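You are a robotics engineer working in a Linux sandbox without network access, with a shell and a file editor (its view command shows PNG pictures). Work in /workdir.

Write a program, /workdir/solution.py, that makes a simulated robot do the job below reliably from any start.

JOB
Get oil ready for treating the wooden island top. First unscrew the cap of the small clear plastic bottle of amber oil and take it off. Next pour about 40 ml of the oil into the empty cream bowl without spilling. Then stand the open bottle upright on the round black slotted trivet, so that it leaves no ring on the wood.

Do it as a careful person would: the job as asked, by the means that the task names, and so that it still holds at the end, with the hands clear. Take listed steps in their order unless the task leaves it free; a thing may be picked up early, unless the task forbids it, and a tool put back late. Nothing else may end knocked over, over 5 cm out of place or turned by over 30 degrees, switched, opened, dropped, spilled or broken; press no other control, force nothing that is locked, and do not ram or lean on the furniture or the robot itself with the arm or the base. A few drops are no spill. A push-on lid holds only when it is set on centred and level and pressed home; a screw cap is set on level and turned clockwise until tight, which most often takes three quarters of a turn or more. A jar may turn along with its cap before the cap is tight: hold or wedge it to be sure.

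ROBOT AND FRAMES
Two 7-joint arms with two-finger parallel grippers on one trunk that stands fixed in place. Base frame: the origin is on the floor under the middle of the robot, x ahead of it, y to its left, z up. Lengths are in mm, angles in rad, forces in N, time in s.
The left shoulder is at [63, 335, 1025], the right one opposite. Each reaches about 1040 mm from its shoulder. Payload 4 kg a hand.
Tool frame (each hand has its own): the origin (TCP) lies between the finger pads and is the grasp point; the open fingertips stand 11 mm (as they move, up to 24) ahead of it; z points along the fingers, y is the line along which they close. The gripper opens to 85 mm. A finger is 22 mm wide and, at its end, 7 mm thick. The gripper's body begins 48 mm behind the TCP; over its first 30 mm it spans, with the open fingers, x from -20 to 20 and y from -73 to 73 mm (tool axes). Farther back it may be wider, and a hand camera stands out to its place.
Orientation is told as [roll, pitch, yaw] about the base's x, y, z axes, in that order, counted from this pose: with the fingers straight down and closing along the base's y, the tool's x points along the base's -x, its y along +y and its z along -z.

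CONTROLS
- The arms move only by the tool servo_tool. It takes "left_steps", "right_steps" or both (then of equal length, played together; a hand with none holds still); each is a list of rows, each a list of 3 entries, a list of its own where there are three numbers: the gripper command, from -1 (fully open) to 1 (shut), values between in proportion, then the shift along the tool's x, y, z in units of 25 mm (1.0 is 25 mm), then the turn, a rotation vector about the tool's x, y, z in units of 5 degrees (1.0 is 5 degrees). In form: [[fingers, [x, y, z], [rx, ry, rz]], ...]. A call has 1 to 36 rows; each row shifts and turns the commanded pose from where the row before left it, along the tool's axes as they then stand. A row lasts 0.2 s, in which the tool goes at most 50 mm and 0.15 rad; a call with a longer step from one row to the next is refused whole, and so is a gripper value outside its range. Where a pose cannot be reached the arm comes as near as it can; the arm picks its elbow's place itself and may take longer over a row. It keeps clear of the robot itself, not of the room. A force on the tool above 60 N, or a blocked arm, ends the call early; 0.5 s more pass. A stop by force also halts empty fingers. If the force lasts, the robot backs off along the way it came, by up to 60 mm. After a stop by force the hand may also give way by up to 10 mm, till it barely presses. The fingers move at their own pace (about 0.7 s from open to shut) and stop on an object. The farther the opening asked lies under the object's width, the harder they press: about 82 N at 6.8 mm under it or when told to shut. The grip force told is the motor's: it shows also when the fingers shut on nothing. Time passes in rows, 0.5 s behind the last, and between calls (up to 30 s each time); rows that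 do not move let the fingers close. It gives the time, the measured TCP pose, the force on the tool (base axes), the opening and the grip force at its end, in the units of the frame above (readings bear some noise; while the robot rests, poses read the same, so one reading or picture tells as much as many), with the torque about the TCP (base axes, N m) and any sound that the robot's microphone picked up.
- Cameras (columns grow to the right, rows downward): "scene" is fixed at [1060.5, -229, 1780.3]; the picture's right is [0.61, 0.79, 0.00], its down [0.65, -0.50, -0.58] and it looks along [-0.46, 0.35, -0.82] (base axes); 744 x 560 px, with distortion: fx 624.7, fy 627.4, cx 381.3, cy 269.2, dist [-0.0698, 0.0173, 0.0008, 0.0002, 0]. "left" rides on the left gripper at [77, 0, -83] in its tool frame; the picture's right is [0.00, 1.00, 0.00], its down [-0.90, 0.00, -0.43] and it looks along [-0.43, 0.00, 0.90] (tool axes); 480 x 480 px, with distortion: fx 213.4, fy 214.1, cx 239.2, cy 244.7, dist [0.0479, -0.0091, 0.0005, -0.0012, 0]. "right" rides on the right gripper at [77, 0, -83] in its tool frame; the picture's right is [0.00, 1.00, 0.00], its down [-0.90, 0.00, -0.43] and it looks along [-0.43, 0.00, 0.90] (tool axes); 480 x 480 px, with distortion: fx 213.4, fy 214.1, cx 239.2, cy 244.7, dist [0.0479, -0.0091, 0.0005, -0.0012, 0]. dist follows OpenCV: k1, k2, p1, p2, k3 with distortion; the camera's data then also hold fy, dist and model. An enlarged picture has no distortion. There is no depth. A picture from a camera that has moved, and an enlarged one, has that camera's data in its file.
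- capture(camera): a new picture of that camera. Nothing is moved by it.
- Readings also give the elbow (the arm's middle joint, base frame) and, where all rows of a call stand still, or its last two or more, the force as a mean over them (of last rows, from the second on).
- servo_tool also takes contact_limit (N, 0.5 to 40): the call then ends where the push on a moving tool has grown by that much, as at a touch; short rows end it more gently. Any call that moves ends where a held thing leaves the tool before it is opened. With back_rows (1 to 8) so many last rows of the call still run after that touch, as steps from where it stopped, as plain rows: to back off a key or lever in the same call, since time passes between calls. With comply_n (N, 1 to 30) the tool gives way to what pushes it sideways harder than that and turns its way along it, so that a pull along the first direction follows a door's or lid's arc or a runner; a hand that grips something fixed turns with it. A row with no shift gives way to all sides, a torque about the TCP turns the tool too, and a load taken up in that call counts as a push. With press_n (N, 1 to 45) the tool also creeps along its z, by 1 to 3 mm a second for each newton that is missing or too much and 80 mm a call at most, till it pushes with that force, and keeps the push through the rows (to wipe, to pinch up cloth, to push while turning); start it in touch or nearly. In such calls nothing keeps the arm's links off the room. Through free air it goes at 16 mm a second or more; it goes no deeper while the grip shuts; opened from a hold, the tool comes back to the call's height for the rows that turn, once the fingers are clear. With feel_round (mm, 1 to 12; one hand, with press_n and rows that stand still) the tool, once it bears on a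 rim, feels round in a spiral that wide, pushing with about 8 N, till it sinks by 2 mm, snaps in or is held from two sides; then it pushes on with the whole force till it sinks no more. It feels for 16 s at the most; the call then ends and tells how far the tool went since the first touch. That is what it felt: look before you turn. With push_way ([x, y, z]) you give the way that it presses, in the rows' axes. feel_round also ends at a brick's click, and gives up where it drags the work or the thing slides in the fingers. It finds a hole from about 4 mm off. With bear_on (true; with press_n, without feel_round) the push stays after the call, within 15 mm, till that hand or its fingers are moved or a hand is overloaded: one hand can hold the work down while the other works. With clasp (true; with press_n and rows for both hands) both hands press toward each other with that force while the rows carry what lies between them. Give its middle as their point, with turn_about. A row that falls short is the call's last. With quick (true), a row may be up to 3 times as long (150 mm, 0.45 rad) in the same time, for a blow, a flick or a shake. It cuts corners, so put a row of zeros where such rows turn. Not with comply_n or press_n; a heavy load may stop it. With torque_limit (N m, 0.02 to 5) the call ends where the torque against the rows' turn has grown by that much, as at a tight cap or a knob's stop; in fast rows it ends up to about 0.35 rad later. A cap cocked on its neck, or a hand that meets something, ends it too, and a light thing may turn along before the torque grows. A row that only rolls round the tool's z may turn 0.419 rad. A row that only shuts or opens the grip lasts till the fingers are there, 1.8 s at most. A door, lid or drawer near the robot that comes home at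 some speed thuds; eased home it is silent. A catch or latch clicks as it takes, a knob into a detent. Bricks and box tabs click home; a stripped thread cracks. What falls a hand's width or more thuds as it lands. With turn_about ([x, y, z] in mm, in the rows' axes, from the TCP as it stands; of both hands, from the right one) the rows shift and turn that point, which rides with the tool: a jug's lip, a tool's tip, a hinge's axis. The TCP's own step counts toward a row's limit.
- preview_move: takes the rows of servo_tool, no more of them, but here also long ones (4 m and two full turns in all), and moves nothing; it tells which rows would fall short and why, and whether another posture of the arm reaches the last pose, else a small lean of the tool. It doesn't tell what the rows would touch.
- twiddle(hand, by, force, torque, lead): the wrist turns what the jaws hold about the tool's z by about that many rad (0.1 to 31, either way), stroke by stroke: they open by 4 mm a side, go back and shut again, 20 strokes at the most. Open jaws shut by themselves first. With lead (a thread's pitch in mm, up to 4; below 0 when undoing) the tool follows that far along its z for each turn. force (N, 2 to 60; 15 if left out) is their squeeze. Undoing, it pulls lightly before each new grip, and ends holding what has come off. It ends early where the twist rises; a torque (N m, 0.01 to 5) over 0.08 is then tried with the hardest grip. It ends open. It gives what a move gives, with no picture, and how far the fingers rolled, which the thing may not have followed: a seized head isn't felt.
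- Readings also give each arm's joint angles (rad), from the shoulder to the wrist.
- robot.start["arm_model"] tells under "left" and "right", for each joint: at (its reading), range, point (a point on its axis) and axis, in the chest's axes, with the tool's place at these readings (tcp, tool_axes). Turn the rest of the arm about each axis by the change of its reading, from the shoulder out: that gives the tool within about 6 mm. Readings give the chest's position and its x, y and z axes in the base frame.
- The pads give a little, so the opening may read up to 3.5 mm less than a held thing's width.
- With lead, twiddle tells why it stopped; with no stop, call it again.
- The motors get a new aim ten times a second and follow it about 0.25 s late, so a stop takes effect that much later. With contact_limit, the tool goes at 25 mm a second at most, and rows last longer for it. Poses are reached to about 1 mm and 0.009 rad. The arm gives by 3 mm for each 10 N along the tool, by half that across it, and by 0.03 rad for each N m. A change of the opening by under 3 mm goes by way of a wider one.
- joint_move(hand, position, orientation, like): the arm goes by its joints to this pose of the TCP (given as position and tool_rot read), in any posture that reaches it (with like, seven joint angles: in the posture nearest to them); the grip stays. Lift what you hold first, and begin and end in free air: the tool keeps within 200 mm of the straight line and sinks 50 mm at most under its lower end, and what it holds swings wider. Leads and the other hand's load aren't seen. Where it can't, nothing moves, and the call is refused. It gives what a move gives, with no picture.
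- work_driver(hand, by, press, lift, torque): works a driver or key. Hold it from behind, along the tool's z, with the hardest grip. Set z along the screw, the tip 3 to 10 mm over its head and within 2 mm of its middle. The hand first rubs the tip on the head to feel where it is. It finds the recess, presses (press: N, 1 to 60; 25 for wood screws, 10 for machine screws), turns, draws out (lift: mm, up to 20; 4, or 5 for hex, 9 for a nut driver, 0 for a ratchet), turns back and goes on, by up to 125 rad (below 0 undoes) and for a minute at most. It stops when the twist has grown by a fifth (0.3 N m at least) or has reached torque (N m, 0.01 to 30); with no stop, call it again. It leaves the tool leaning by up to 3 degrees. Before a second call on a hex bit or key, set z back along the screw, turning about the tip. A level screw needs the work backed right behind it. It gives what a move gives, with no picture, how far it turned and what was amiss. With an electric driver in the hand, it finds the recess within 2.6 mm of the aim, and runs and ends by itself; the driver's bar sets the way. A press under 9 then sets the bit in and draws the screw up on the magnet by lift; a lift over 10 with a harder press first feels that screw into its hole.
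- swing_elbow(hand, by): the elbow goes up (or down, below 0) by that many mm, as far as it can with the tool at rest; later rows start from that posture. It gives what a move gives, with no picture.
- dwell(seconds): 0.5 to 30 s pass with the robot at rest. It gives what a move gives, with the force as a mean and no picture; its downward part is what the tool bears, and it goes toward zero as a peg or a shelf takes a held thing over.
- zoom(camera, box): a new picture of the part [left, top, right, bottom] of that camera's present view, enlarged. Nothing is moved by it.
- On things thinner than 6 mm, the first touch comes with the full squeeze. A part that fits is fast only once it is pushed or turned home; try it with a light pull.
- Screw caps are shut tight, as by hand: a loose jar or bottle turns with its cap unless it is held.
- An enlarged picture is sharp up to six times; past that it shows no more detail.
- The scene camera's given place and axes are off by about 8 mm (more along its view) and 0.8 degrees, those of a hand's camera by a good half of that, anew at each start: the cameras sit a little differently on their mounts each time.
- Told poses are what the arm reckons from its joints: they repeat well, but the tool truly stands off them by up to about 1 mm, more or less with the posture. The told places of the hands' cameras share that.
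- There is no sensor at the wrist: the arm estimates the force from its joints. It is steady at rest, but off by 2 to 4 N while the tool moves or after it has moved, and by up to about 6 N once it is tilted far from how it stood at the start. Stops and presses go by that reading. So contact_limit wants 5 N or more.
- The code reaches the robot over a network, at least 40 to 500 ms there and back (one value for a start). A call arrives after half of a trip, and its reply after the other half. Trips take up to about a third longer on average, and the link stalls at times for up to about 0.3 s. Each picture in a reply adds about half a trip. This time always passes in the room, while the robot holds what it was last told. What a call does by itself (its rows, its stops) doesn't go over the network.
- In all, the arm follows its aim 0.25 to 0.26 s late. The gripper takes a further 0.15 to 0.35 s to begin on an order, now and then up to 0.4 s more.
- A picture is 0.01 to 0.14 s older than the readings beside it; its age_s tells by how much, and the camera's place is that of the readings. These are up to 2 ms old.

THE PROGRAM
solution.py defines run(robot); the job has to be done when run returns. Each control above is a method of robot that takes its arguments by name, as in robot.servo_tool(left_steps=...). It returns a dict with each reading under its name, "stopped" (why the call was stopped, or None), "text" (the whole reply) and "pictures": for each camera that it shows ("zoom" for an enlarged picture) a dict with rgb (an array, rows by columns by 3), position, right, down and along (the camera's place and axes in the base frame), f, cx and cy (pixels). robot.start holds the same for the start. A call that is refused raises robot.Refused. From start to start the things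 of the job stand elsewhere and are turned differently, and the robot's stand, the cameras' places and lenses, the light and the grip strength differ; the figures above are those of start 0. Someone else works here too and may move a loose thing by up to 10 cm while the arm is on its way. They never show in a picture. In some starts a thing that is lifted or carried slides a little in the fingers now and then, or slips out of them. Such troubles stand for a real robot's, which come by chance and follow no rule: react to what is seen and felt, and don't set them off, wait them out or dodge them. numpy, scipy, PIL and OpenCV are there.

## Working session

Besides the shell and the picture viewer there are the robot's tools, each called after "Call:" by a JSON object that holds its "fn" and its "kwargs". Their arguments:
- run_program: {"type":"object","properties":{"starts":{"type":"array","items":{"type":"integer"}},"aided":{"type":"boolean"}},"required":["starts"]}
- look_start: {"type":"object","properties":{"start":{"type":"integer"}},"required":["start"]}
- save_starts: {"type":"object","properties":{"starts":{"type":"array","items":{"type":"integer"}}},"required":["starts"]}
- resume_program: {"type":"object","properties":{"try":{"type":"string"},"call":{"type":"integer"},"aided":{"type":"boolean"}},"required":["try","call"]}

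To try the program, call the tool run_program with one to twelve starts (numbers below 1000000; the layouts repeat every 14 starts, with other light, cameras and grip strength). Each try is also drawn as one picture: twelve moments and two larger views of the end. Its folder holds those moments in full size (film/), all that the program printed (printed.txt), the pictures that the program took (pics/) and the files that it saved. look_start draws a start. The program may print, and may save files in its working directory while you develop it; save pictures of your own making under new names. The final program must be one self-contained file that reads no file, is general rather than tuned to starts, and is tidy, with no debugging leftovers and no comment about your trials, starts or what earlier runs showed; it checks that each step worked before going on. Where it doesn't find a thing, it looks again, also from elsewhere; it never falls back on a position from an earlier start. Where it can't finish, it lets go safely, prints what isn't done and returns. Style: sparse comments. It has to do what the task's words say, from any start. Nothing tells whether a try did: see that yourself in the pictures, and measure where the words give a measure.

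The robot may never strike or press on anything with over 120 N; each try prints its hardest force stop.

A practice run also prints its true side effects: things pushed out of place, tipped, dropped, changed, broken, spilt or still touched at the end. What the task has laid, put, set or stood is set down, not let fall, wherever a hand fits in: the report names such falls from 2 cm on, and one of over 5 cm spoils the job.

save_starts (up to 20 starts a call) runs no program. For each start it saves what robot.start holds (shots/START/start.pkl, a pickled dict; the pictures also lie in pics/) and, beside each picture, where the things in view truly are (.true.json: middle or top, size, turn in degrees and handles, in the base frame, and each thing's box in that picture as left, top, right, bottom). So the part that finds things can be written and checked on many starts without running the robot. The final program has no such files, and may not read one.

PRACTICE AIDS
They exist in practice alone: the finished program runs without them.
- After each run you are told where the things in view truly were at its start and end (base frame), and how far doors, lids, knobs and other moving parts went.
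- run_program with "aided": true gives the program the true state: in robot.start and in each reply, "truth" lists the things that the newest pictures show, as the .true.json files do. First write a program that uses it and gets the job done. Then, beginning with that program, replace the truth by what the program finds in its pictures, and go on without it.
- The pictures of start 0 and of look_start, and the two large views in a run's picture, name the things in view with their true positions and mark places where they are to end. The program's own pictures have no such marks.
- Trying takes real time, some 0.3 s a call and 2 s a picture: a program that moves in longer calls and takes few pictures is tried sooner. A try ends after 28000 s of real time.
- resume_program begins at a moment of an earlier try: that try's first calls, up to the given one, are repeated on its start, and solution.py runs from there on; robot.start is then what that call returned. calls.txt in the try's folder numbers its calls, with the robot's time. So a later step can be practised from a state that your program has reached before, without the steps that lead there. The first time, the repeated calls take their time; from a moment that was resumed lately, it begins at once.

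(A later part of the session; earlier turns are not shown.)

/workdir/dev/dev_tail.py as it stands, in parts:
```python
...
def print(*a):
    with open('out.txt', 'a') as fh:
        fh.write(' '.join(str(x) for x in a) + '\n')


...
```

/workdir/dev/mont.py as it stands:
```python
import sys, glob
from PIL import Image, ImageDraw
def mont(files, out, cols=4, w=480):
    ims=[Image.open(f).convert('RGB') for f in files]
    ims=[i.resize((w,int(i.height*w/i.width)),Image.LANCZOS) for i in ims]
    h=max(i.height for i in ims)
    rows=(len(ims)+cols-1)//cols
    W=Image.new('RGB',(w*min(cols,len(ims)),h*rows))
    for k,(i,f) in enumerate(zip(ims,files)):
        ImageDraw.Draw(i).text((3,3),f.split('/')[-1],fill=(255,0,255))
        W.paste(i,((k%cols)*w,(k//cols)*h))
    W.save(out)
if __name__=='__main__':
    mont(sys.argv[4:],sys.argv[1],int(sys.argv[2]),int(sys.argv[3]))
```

Call:
{"fn": "run_program", "kwargs": {"starts": [184,185,186,187,188,189,190,191,192,193,194,195]}}

```text
start 184: the program ran to its end; ended at 206 s after 103 calls; force stops 0; side effects: none; picture: runs/055_start184/film.png
truly, at the start (base frame, mm): block oil bottle middle [865.0, -81.0, 989.0], turned 175.0 degrees; prep bowl middle [758.0, 234.0, 949.0], turned 123.0 degrees; trivet top [836.0, -236.0, 933.0], turned -16.0 degrees
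truly, at the end (base frame, mm): block oil bottle middle [836.0, -241.0, 1007.0], turned 158.0 degrees; prep bowl middle [758.0, 234.0, 949.0], turned 123.0 degrees; lid middle [685.0, -115.0, 923.0], turned 130.0 degrees; wooden spoon middle [680.0, -399.0, 923.0], turned 92.0 degrees; trivet middle [836.0, -236.0, 924.0], turned -16.0 degrees; turner middle [710.0, -621.0, 1063.0], turned 90.0 degrees; kitchen scale middle [900.0, -469.0, 924.0], turned 90.0 degrees; utensil crock middle [710.0, -679.0, 988.0], turned 0.0 degrees; egg middle [1014.0, 22.0, 943.0], turned -132.0 degrees; kitchen scale tare button middle [986.0, -414.0, 934.0], slid to -0.0 (shut 0.0, open 2.0); egg bowl middle [1010.0, 41.0, 949.0], turned 0.0 degrees; egg middle [1014.0, 65.0, 944.0], turned -160.0 degrees
truly, parts that move: gadget drawer slides from 0 (shut) to 470 (open) mm: 0 at the start, 0 to 0 on the way, 0 at the end; kitchen scale tare button slides from 0 (shut) to 2 (open) mm: -0 at the start, -0 to -0 on the way, -0 at the end
Done: the cap is off, 40 ml are in the bowl and the bottle stands on the trivet.

start 185: the program ran to its end; ended at 257 s after 116 calls; force stops 0; side effects: none; picture: runs/055_start185/film.png
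truly, at the start (base frame, mm): block oil bottle middle [653.0, 59.0, 989.0], turned 127.0 degrees; prep bowl middle [807.0, 292.0, 949.0], turned 112.0 degrees; trivet top [864.0, -102.0, 933.0], turned -43.0 degrees; lid middle [653.0, 59.0, 1058.0], turned 127.0 degrees
truly, at the end (base frame, mm): block oil bottle middle [865.0, -102.0, 1007.0], turned 143.0 degrees; prep bowl middle [807.0, 292.0, 949.0], turned 112.0 degrees; trivet top [864.0, -102.0, 933.0], turned -43.0 degrees; lid middle [684.0, -115.0, 923.0], turned 92.0 degrees; trivet middle [864.0, -102.0, 924.0], turned -43.0 degrees; wooden spoon middle [768.0, -430.0, 923.0], turned 92.0 degrees; gadget drawer middle [806.0, 96.0, 769.0], slid to 0.0 (shut 0.0, open 470.0); egg bowl middle [1098.0, 10.0, 949.0], turned 0.0 degrees; egg middle [1102.0, -9.0, 943.0], turned -132.0 degrees; egg middle [1102.0, 34.0, 944.0], turned -160.0 degrees; turner middle [798.0, -652.0, 1063.0], turned 90.0 degrees
truly, parts that move: gadget drawer slides from 0 (shut) to 470 (open) mm: 0 at the start, 0 to 0 on the way, 0 at the end; kitchen scale tare button slides from 0 (shut) to 2 (open) mm: -0 at the start, -0 to -0 on the way, -0 at the end
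Done: the cap is off, 39 ml are in the bowl and the bottle stands on the trivet.

start 186: the program ran to its end; ended at 215 s after 106 calls; force stops 0; side effects: none; picture: runs/055_start186/film.png
truly, at the start (base frame, mm): block oil bottle middle [752.0, -106.0, 989.0], turned 88.0 degrees; prep bowl middle [930.0, 343.0, 949.0], turned 67.0 degrees; trivet top [945.0, -219.0, 933.0], turned 169.0 degrees
truly, at the end (base frame, mm): block oil bottle middle [918.0, -200.0, 1007.0], turned 101.0 degrees; prep bowl middle [930.0, 343.0, 949.0], turned 67.0 degrees; trivet top [945.0, -219.0, 933.0], turned 169.0 degrees; lid middle [696.0, -152.0, 923.0], turned 40.0 degrees; wooden spoon middle [774.0, -430.0, 923.0], turned 92.0 degrees; trivet middle [945.0, -219.0, 924.0], turned 169.0 degrees; turner middle [804.0, -652.0, 1063.0], turned 90.0 degrees; slotted spoon middle [783.0, -669.0, 1061.0], turned 97.0 degrees; wooden spatula middle [828.0, -678.0, 1051.0], turned 78.0 degrees; kitchen scale middle [994.0, -500.0, 924.0], turned 90.0 degrees; egg middle [1108.0, -9.0, 943.0], turned -132.0 degrees; egg bowl middle [1104.0, 10.0, 949.0], turned 0.0 degrees; kitchen scale tare button middle [1080.0, -445.0, 934.0], slid to -0.0 (shut 0.0, open 2.0); egg middle [1108.0, 34.0, 944.0], turned -160.0 degrees; utensil crock middle [804.0, -710.0, 988.0], turned 0.0 degrees
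truly, parts that move: gadget drawer slides from 0 (shut) to 470 (open) mm: 0 at the start, 0 to 0 on the way, 0 at the end; cloth drawer slides from 0 (shut) to 470 (open) mm: 0 at the start, 0 to 0 on the way, 0 at the end; kitchen scale tare button slides from 0 (shut) to 2 (open) mm: -0 at the start, -0 to -0 on the way, -0 at the end
Done: the cap is off, 38 ml are in the bowl and the bottle stands on the trivet.

start 187: the program ran to its end; ended at 249 s after 141 calls; force stops 0; side effects: none; picture: runs/055_start187/film.png
truly, at the start (base frame, mm): block oil bottle middle [758.0, -54.0, 989.0], turned 84.0 degrees; prep bowl middle [685.0, 187.0, 949.0], turned 126.0 degrees; trivet top [940.0, -305.0, 933.0], turned -179.0 degrees
truly, at the end (base frame, mm): block oil bottle middle [943.0, -306.0, 1007.0], turned 77.0 degrees; prep bowl middle [685.0, 187.0, 949.0], turned 126.0 degrees; trivet top [940.0, -305.0, 933.0], turned -179.0 degrees; wooden spoon middle [739.0, -430.0, 923.0], turned 92.0 degrees; trivet middle [940.0, -305.0, 924.0], turned -179.0 degrees; egg middle [1073.0, -9.0, 943.0], turned -132.0 degrees; egg bowl middle [1069.0, 10.0, 949.0], turned 0.0 degrees; kitchen scale middle [959.0, -500.0, 924.0], turned 90.0 degrees; egg middle [1073.0, 34.0, 944.0], turned -160.0 degrees; kitchen scale tare button middle [1045.0, -445.0, 934.0], slid to -0.0 (shut 0.0, open 2.0); turner middle [769.0, -652.0, 1063.0], turned 90.0 degrees; wooden spatula middle [793.0, -678.0, 1051.0], turned 78.0 degrees; slotted spoon middle [748.0, -669.0, 1061.0], turned 97.0 degrees; utensil crock middle [769.0, -710.0, 988.0], turned 0.0 degrees
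truly, parts that move: gadget drawer slides from 0 (shut) to 470 (open) mm: 0 at the start, 0 to 0 on the way, 0 at the end; kitchen scale tare button slides from 0 (shut) to 2 (open) mm: -0 at the start, -0 to -0 on the way, -0 at the end
Done: the cap is off, 37 ml are in the bowl and the bottle stands on the trivet.

start 188: the program ran to its end; ended at 271 s after 114 calls; force stops 0; side effects: none; picture: runs/055_start188/film.png
truly, at the start (base frame, mm): block oil bottle middle [660.0, 202.0, 989.0], turned -129.0 degrees; prep bowl middle [853.0, 378.0, 949.0], turned 57.0 degrees; trivet top [674.0, -98.0, 933.0], turned 73.0 degrees; lid middle [660.0, 202.0, 1058.0], turned -129.0 degrees; trivet middle [674.0, -98.0, 924.0], turned 73.0 degrees
truly, at the end (base frame, mm): block oil bottle middle [673.0, -99.0, 1007.0], turned -127.0 degrees; prep bowl middle [853.0, 378.0, 949.0], turned 57.0 degrees; trivet top [674.0, -98.0, 933.0], turned 73.0 degrees; trivet middle [674.0, -98.0, 924.0], turned 73.0 degrees; wooden spoon middle [639.0, -380.0, 923.0], turned 92.0 degrees; lid middle [722.0, -301.0, 923.0], turned -171.0 degrees; turner middle [669.0, -602.0, 1063.0], turned 90.0 degrees; slotted spoon middle [648.0, -619.0, 1061.0], turned 97.0 degrees
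truly, parts that move: gadget drawer slides from 0 (shut) to 470 (open) mm: 0 at the start, 0 to 0 on the way, 0 at the end; kitchen scale tare button slides from 0 (shut) to 2 (open) mm: -0 at the start, -0 to -0 on the way, -0 at the end; cloth drawer slides from 0 (shut) to 470 (open) mm: 0 at the start, 0 to 0 on the way, 0 at the end
Done: the cap is off, 39 ml are in the bowl and the bottle stands on the trivet.

start 189: the program ran to its end; ended at 197 s after 96 calls; force stops 0; side effects: none; picture: runs/055_start189/film.png
truly, at the start (base frame, mm): block oil bottle middle [792.0, 56.0, 989.0], turned 90.0 degrees; prep bowl middle [768.0, 413.0, 949.0], turned -23.0 degrees; trivet top [771.0, -254.0, 933.0], turned -25.0 degrees
truly, at the end (base frame, mm): block oil bottle middle [767.0, -252.0, 1007.0], turned 66.0 degrees; prep bowl middle [768.0, 413.0, 949.0], turned -23.0 degrees; trivet top [771.0, -254.0, 933.0], turned -25.0 degrees; lid middle [699.0, -87.0, 923.0], turned 18.0 degrees; wooden spoon middle [605.0, -430.0, 923.0], turned 92.0 degrees; trivet middle [771.0, -254.0, 924.0], turned -25.0 degrees; kitchen scale middle [825.0, -500.0, 924.0], turned 90.0 degrees; egg middle [939.0, -9.0, 943.0], turned -132.0 degrees; egg bowl middle [935.0, 10.0, 949.0], turned 0.0 degrees; utensil crock middle [635.0, -710.0, 988.0], turned 0.0 degrees; egg middle [939.0, 34.0, 944.0], turned -160.0 degrees; kitchen scale tare button middle [911.0, -445.0, 934.0], slid to -0.0 (shut 0.0, open 2.0)
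truly, parts that move: gadget drawer slides from 0 (shut) to 470 (open) mm: 0 at the start, 0 to 0 on the way, 0 at the end; kitchen scale tare button slides from 0 (shut) to 2 (open) mm: -0 at the start, -0 to -0 on the way, -0 at the end
Starting the step anew: the right hand lost what it held.
The cap is off, but it fell instead of being set down.
Done: the cap is off, 40 ml are in the bowl and the bottle stands on the trivet.

start 190: the program ran to its end; ended at 255 s after 106 calls; force stops 0; side effects: none; picture: runs/055_start190/film.png
truly, at the start (base frame, mm): block oil bottle middle [661.0, 11.0, 989.0], turned 48.0 degrees; prep bowl middle [793.0, 387.0, 949.0], turned 113.0 degrees; trivet top [821.0, -220.0, 933.0], turned 31.0 degrees; lid middle [661.0, 11.0, 1058.0], turned 48.0 degrees
truly, at the end (base frame, mm): block oil bottle middle [823.0, -222.0, 1007.0], turned 69.0 degrees; prep bowl middle [793.0, 387.0, 949.0], turned 113.0 degrees; trivet top [821.0, -220.0, 933.0], turned 31.0 degrees; lid middle [681.0, -104.0, 923.0], turned 20.0 degrees; trivet middle [821.0, -220.0, 924.0], turned 31.0 degrees; wooden spoon middle [646.0, -380.0, 923.0], turned 92.0 degrees; turner middle [676.0, -602.0, 1063.0], turned 90.0 degrees; slotted spoon middle [655.0, -619.0, 1061.0], turned 97.0 degrees; wooden spatula middle [700.0, -628.0, 1051.0], turned 78.0 degrees; kitchen scale middle [866.0, -450.0, 924.0], turned 90.0 degrees; utensil crock middle [676.0, -660.0, 988.0], turned 0.0 degrees; egg middle [980.0, 41.0, 943.0], turned -132.0 degrees; egg bowl middle [976.0, 60.0, 949.0], turned 0.0 degrees; egg middle [980.0, 84.0, 944.0], turned -160.0 degrees; kitchen scale tare button middle [952.0, -395.0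, 934.0], slid to -0.0 (shut 0.0, open 2.0)
truly, parts that move: gadget drawer slides from 0 (shut) to 470 (open) mm: 0 at the start, 0 to 0 on the way, 0 at the end; kitchen scale tare button slides from 0 (shut) to 2 (open) mm: -0 at the start, -0 to -0 on the way, -0 at the end; cloth drawer slides from 0 (shut) to 470 (open) mm: 0 at the start, 0 to 0 on the way, 0 at the end
Done: the cap is off, 38 ml are in the bowl and the bottle stands on the trivet.

start 191: the program ran to its end; ended at 225 s after 108 calls; force stops 0; side effects: none; picture: runs/055_start191/film.png
truly, at the start (base frame, mm): block oil bottle middle [500.0, -2.0, 989.0], turned -169.0 degrees; prep bowl middle [746.0, 212.0, 949.0], turned 35.0 degrees; trivet top [661.0, -223.0, 933.0], turned -67.0 degrees; lid middle [500.0, -2.0, 1058.0], turned -169.0 degrees; wooden spoon middle [481.0, -430.0, 923.0], turned 92.0 degrees; trivet middle [661.0, -223.0, 924.0], turned -67.0 degrees
truly, at the end (base frame, mm): block oil bottle middle [664.0, -224.0, 1007.0], turned -145.0 degrees; prep bowl middle [746.0, 212.0, 949.0], turned 35.0 degrees; trivet top [661.0, -223.0, 933.0], turned -67.0 degrees; lid middle [673.0, -81.0, 923.0], turned -177.0 degrees; trivet middle [661.0, -223.0, 924.0], turned -67.0 degrees; wooden spoon middle [481.0, -430.0, 923.0], turned 92.0 degrees; egg middle [815.0, -9.0, 943.0], turned -132.0 degrees; turner middle [511.0, -652.0, 1063.0], turned 90.0 degrees; egg bowl middle [811.0, 10.0, 949.0], turned 0.0 degrees; egg middle [815.0, 34.0, 944.0], turned -160.0 degrees; slotted spoon middle [490.0, -669.0, 1061.0], turned 97.0 degrees; wooden spatula middle [535.0, -678.0, 1051.0], turned 78.0 degrees; kitchen scale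 middle [701.0, -500.0, 924.0], turned 90.0 degrees; kitchen scale tare button middle [787.0, -445.0, 934.0], slid to -0.0 (shut 0.0, open 2.0); rice cup middle [940.0, -170.0, 965.0], turned 0.0 degrees; utensil crock middle [511.0, -710.0, 988.0], turned 0.0 degrees
truly, parts that move: gadget drawer slides from 0 (shut) to 470 (open) mm: 0 at the start, 0 to 0 on the way, 0 at the end; kitchen scale tare button slides from 0 (shut) to 2 (open) mm: -0 at the start, -0 to -0 on the way, -0 at the end
Done: the cap is off, 40 ml are in the bowl and the bottle stands on the trivet.

start 192: the program ran to its end; ended at 254 s after 113 calls; force stops 0; side effects: none; picture: runs/055_start192/film.png
truly, at the start (base frame, mm): block oil bottle middle [682.0, 154.0, 989.0], turned -47.0 degrees; prep bowl middle [692.0, 314.0, 949.0], turned -48.0 degrees; trivet top [740.0, -76.0, 933.0], turned 80.0 degrees; lid middle [682.0, 154.0, 1058.0], turned -47.0 degrees
truly, at the end (base frame, mm): block oil bottle middle [743.0, -76.0, 1007.0], turned -86.0 degrees; prep bowl middle [692.0, 314.0, 949.0], turned -48.0 degrees; trivet top [740.0, -76.0, 933.0], turned 80.0 degrees; trivet middle [740.0, -76.0, 924.0], turned 80.0 degrees; lid middle [640.0, -184.0, 923.0], turned -136.0 degrees; wooden spoon middle [680.0, -367.0, 923.0], turned 92.0 degrees; gadget drawer middle [806.0, 96.0, 769.0], slid to 0.0 (shut 0.0, open 470.0); egg middle [1014.0, 54.0, 943.0], turned -132.0 degrees; egg bowl middle [1010.0, 73.0, 949.0], turned 0.0 degrees
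truly, parts that move: gadget drawer slides from 0 (shut) to 470 (open) mm: 0 at the start, 0 to 0 on the way, 0 at the end; kitchen scale tare button slides from 0 (shut) to 2 (open) mm: -0 at the start, -0 to -0 on the way, -0 at the end
Done: the cap is off, 38 ml are in the bowl and the bottle stands on the trivet.

start 193: the program ran to its end; ended at 208 s after 105 calls; force stops 0; side effects: none; picture: runs/055_start193/film.png
truly, at the start (base frame, mm): block oil bottle middle [634.0, -63.0, 989.0], turned 89.0 degrees; prep bowl middle [916.0, 249.0, 949.0], turned 163.0 degrees; trivet top [789.0, -28.0, 933.0], turned 83.0 degrees; lid middle [634.0, -63.0, 1058.0], turned 89.0 degrees
truly, at the end (base frame, mm): block oil bottle middle [787.0, -25.0, 1007.0], turned 109.0 degrees; prep bowl middle [916.0, 249.0, 949.0], turned 163.0 degrees; trivet top [789.0, -28.0, 933.0], turned 83.0 degrees; trivet middle [789.0, -28.0, 924.0], turned 83.0 degrees; lid middle [689.0, -188.0, 923.0], turned 58.0 degrees; wooden spoon middle [745.0, -430.0, 923.0], turned 92.0 degrees; gadget drawer middle [806.0, 96.0, 769.0], slid to 0.0 (shut 0.0, open 470.0)
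truly, parts that move: gadget drawer slides from 0 (shut) to 470 (open) mm: 0 at the start, 0 to 0 on the way, 0 at the end; cloth drawer slides from 0 (shut) to 470 (open) mm: 0 at the start, 0 to 0 on the way, 0 at the end; kitchen scale tare button slides from 0 (shut) to 2 (open) mm: -0 at the start, -0 to -0 on the way, -0 at the end
Done: the cap is off, 39 ml are in the bowl and the bottle stands on the trivet.

start 194: the program ran to its end; ended at 260 s after 115 calls; force stops 0; side effects: none; picture: runs/055_start194/film.png
truly, at the start (base frame, mm): block oil bottle middle [693.0, -14.0, 989.0], turned 105.0 degrees; prep bowl middle [792.0, 234.0, 949.0], turned 170.0 degrees; trivet top [778.0, -250.0, 933.0], turned -14.0 degrees; lid middle [693.0, -14.0, 1058.0], turned 105.0 degrees
truly, at the end (base frame, mm): block oil bottle middle [779.0, -253.0, 1007.0], turned 95.0 degrees; prep bowl middle [792.0, 234.0, 949.0], turned 170.0 degrees; trivet top [778.0, -250.0, 933.0], turned -14.0 degrees; lid middle [677.0, -93.0, 923.0], turned 57.0 degrees; trivet middle [778.0, -250.0, 924.0], turned -14.0 degrees; wooden spoon middle [614.0, -430.0, 923.0], turned 92.0 degrees; turner middle [644.0, -652.0, 1063.0], turned 90.0 degrees; slotted spoon middle [623.0, -669.0, 1061.0], turned 97.0 degrees; wooden spatula middle [668.0, -678.0, 1051.0], turned 78.0 degrees; egg middle [948.0, -9.0, 943.0], turned -132.0 degrees; egg bowl middle [944.0, 10.0, 949.0], turned 0.0 degrees; kitchen scale middle [834.0, -500.0, 924.0], turned 90.0 degrees; egg middle [948.0, 34.0, 944.0], turned -160.0 degrees; utensil crock middle [644.0, -710.0, 988.0], turned 0.0 degrees; kitchen scale tare button middle [920.0, -445.0, 934.0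], slid to -0.0 (shut 0.0, open 2.0)
truly, parts that move: gadget drawer slides from 0 (shut) to 470 (open) mm: 0 at the start, 0 to 0 on the way, 0 at the end; kitchen scale tare button slides from 0 (shut) to 2 (open) mm: -0 at the start, -0 to -0 on the way, -0 at the end; cloth drawer slides from 0 (shut) to 470 (open) mm: 0 at the start, 0 to 0 on the way, 0 at the end
Done: the cap is off, 40 ml are in the bowl and the bottle stands on the trivet.

start 195: the program ran to its end; ended at 220 s after 107 calls; force stops 0; side effects: none; picture: runs/055_start195/film.png
truly, at the start (base frame, mm): block oil bottle middle [834.0, 206.0, 989.0], turned -63.0 degrees; prep bowl middle [670.0, 338.0, 949.0], turned -39.0 degrees; trivet top [780.0, -33.0, 933.0], turned 78.0 degrees
truly, at the end (base frame, mm): block oil bottle middle [778.0, -32.0, 1007.0], turned -132.0 degrees; prep bowl middle [670.0, 338.0, 949.0], turned -39.0 degrees; trivet top [780.0, -33.0, 933.0], turned 78.0 degrees; lid middle [648.0, -117.0, 923.0], turned -173.0 degrees; trivet middle [780.0, -33.0, 924.0], turned 78.0 degrees; wooden spoon middle [680.0, -311.0, 923.0], turned 92.0 degrees; turner middle [710.0, -533.0, 1063.0], turned 90.0 degrees; slotted spoon middle [689.0, -550.0, 1061.0], turned 97.0 degrees; wooden spatula middle [734.0, -559.0, 1051.0], turned 78.0 degrees; egg middle [1014.0, 110.0, 943.0], turned -132.0 degrees; egg bowl middle [1010.0, 129.0, 949.0], turned 0.0 degrees; gadget drawer middle [806.0, 146.0, 769.0], slid to 0.0 (shut 0.0, open 470.0); kitchen scale middle [900.0, -381.0, 924.0], turned 90.0 degrees; egg middle [1014.0, 153.0, 944.0], turned -160.0 degrees
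truly, parts that move: gadget drawer slides from 0 (shut) to 470 (open) mm: 0 at the start, 0 to 0 on the way, 0 at the end; kitchen scale tare button slides from 0 (shut) to 2 (open) mm: -0 at the start, -0 to -0 on the way, -0 at the end
Done: the cap is off, 41 ml are in the bowl and the bottle stands on the trivet.
```

```bash
cd /workdir/dev; python3 mont.py /tmp/ends055.png 3 620 $(for d in ../runs/055_start*; do ls $d/film/11_*; done); sed -n 26,42p ../runs/055_start189/calls.txt | tr '\n' ';'; echo; sed -n 1,62p ../runs/055_start187/calls.txt | tr '\n' ';'; cmp final_e.py ../solution.py && echo same
```

```text
26 36.1 s servo_tool;27 62.9 s twiddle;28 66.0 s servo_tool;29 66.1 s zoom;30 73.7 s servo_tool;31 73.8 s zoom;32 75.2 s servo_tool;33 78.1 s servo_tool;34 78.8 s servo_tool;35 78.9 s zoom;36 80.8 s servo_tool;37 85.0 s servo_tool;38 85.8 s servo_tool;39 90.4 s servo_tool;40 90.5 s zoom;41 90.7 s zoom;42 91.5 s servo_tool;
1 3.5 s servo_tool;2 6.9 s servo_tool;3 9.8 s servo_tool;4 10.6 s servo_tool;5 15.7 s servo_tool;6 16.5 s servo_tool;7 16.6 s capture;8 16.9 s zoom;9 19.1 s servo_tool;10 19.1 s zoom;11 20.6 s servo_tool;12 20.7 s zoom;13 21.9 s servo_tool;14 22.0 s zoom;15 24.0 s servo_tool;16 24.1 s zoom;17 25.9 s servo_tool;18 26.0 s zoom;19 28.4 s servo_tool;20 30.6 s servo_tool;21 31.9 s servo_tool;22 33.0 s servo_tool;23 33.1 s capture;24 33.4 s zoom;25 35.6 s servo_tool;26 35.7 s zoom;27 37.1 s servo_tool;28 37.2 s zoom;29 38.6 s servo_tool;30 38.6 s zoom;31 40.8 s servo_tool;32 40.9 s zoom;33 42.7 s servo_tool;34 42.7 s zoom;35 44.8 s servo_tool;36 47.0 s servo_tool;37 48.4 s servo_tool;38 49.1 s servo_tool;39 49.2 s capture;40 49.6 s zoom;41 51.7 s servo_tool;42 51.7 s zoom;43 53.4 s servo_tool;44 53.4 s zoom;45 54.7 s servo_tool;46 54.8 s zoom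;47 56.8 s servo_tool;48 56.9 s zoom;49 58.2 s servo_tool;50 58.2 s zoom;51 60.3 s servo_tool;52 60.4 s zoom;53 62.6 s servo_tool;54 62.7 s zoom;55 65.0 s servo_tool;56 65.0 s capture;57 67.2 s servo_tool;58 68.7 s servo_tool;59 95.5 s twiddle;60 98.7 s servo_tool;61 98.8 s zoom;62 103.5 s servo_tool;same
```

View /tmp/ends055.png

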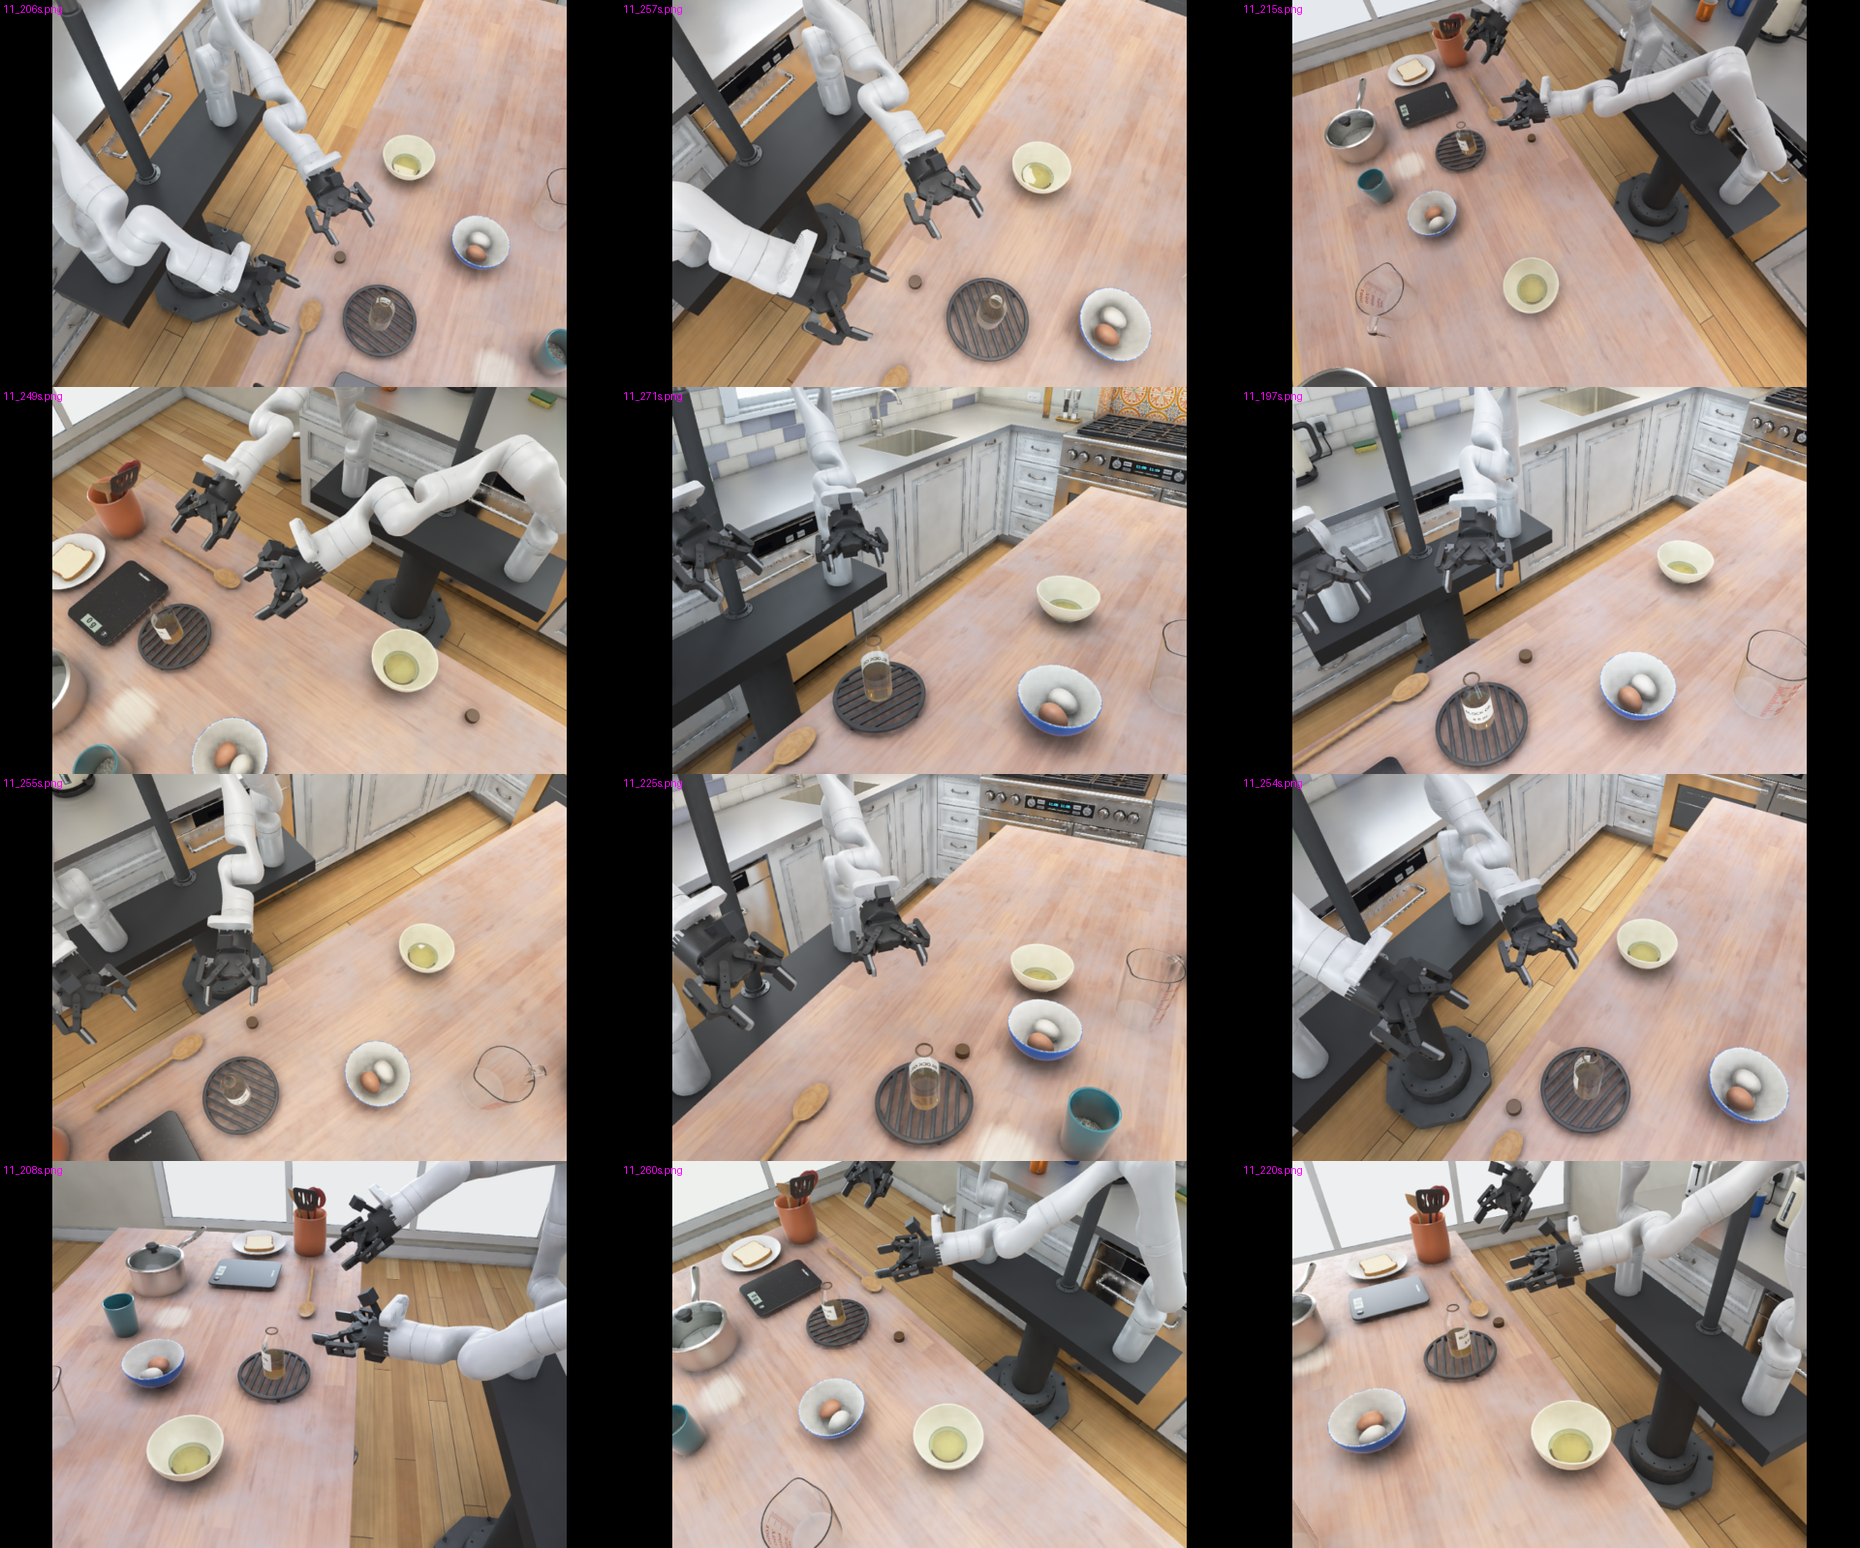

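View /workdir/runs/055_start189/film.png

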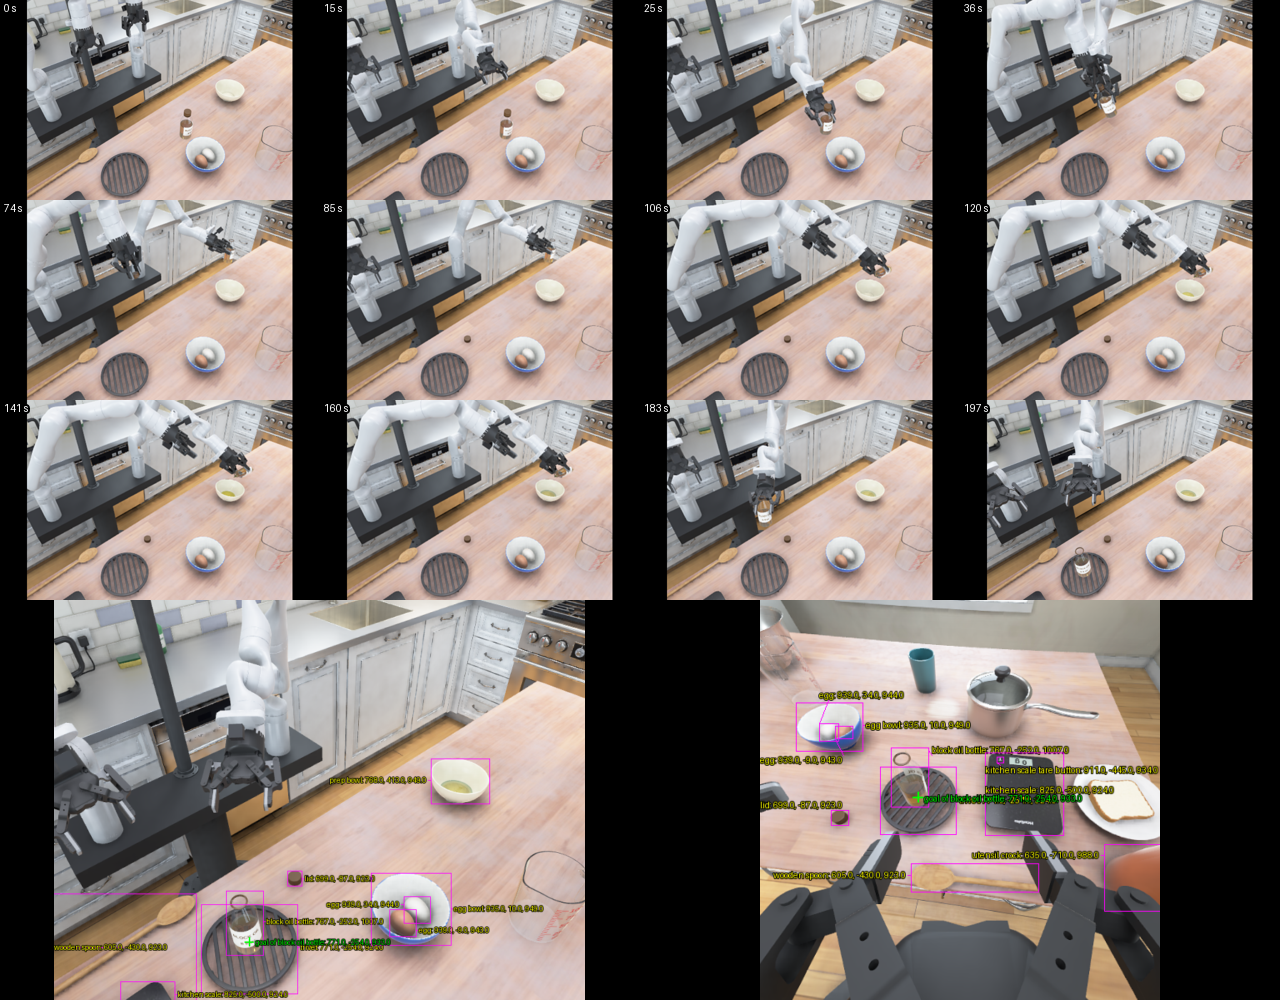

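View /workdir/runs/055_start187/film.png

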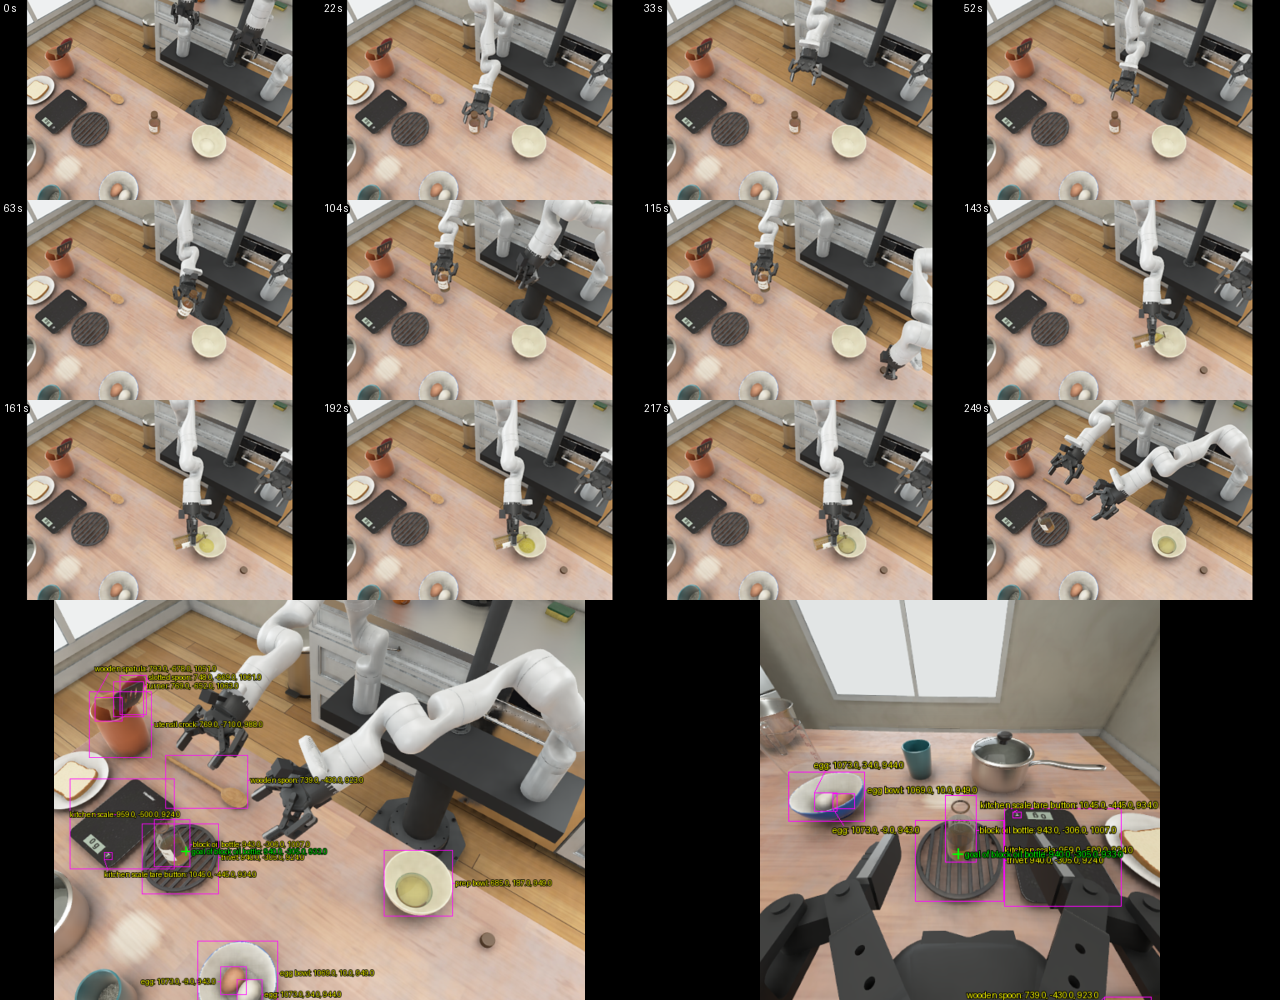

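```bash
cd /workdir/dev; ls ../runs/055_start187/pics/*.png | head -24 | xargs -n1 basename | tr '\n' ' '; F=$(ls ../runs/055_start187/pics/*zoom.png); python3 mont.py /tmp/z187.png 6 260 $(echo "$F" | sed -n '5p;6p;11p;12p;17p;18p'); cd /workdir; python3 -c "
import ast;t=ast.parse(open('solution.py').read());print('ok',len(open('solution.py').readlines()))"; grep -n "open(\|pickle\|truth\|DEV" solution.py
```

```text
000_left.png 000_right.png 000_scene.png 009_right.png 010_zoom.png 012_zoom.png 014_zoom.png 017_zoom.png 019_zoom.png 021_zoom.png 027_right.png 028_zoom.png 031_zoom.png 033_zoom.png 036_zoom.png 038_zoom.png 040_zoom.png 046_right.png 047_zoom.png 050_zoom.png 052_zoom.png 054_zoom.png 057_zoom.png 059_zoom.png ok 1223
```

View /tmp/z187.png

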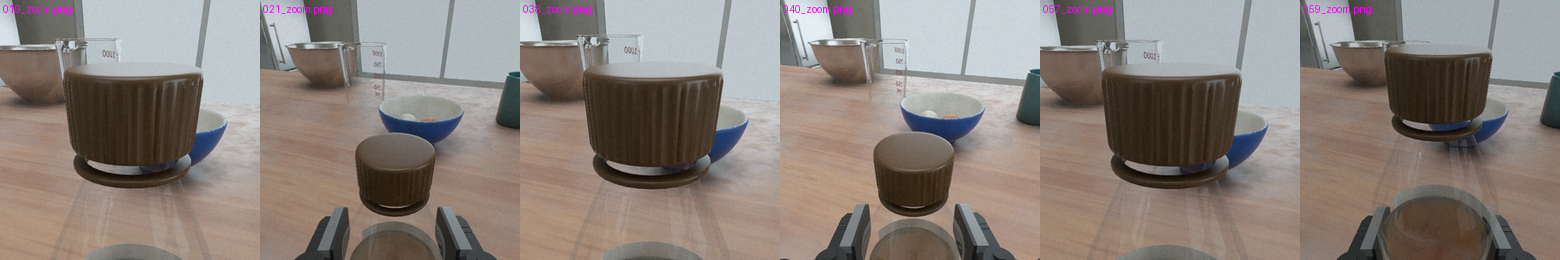

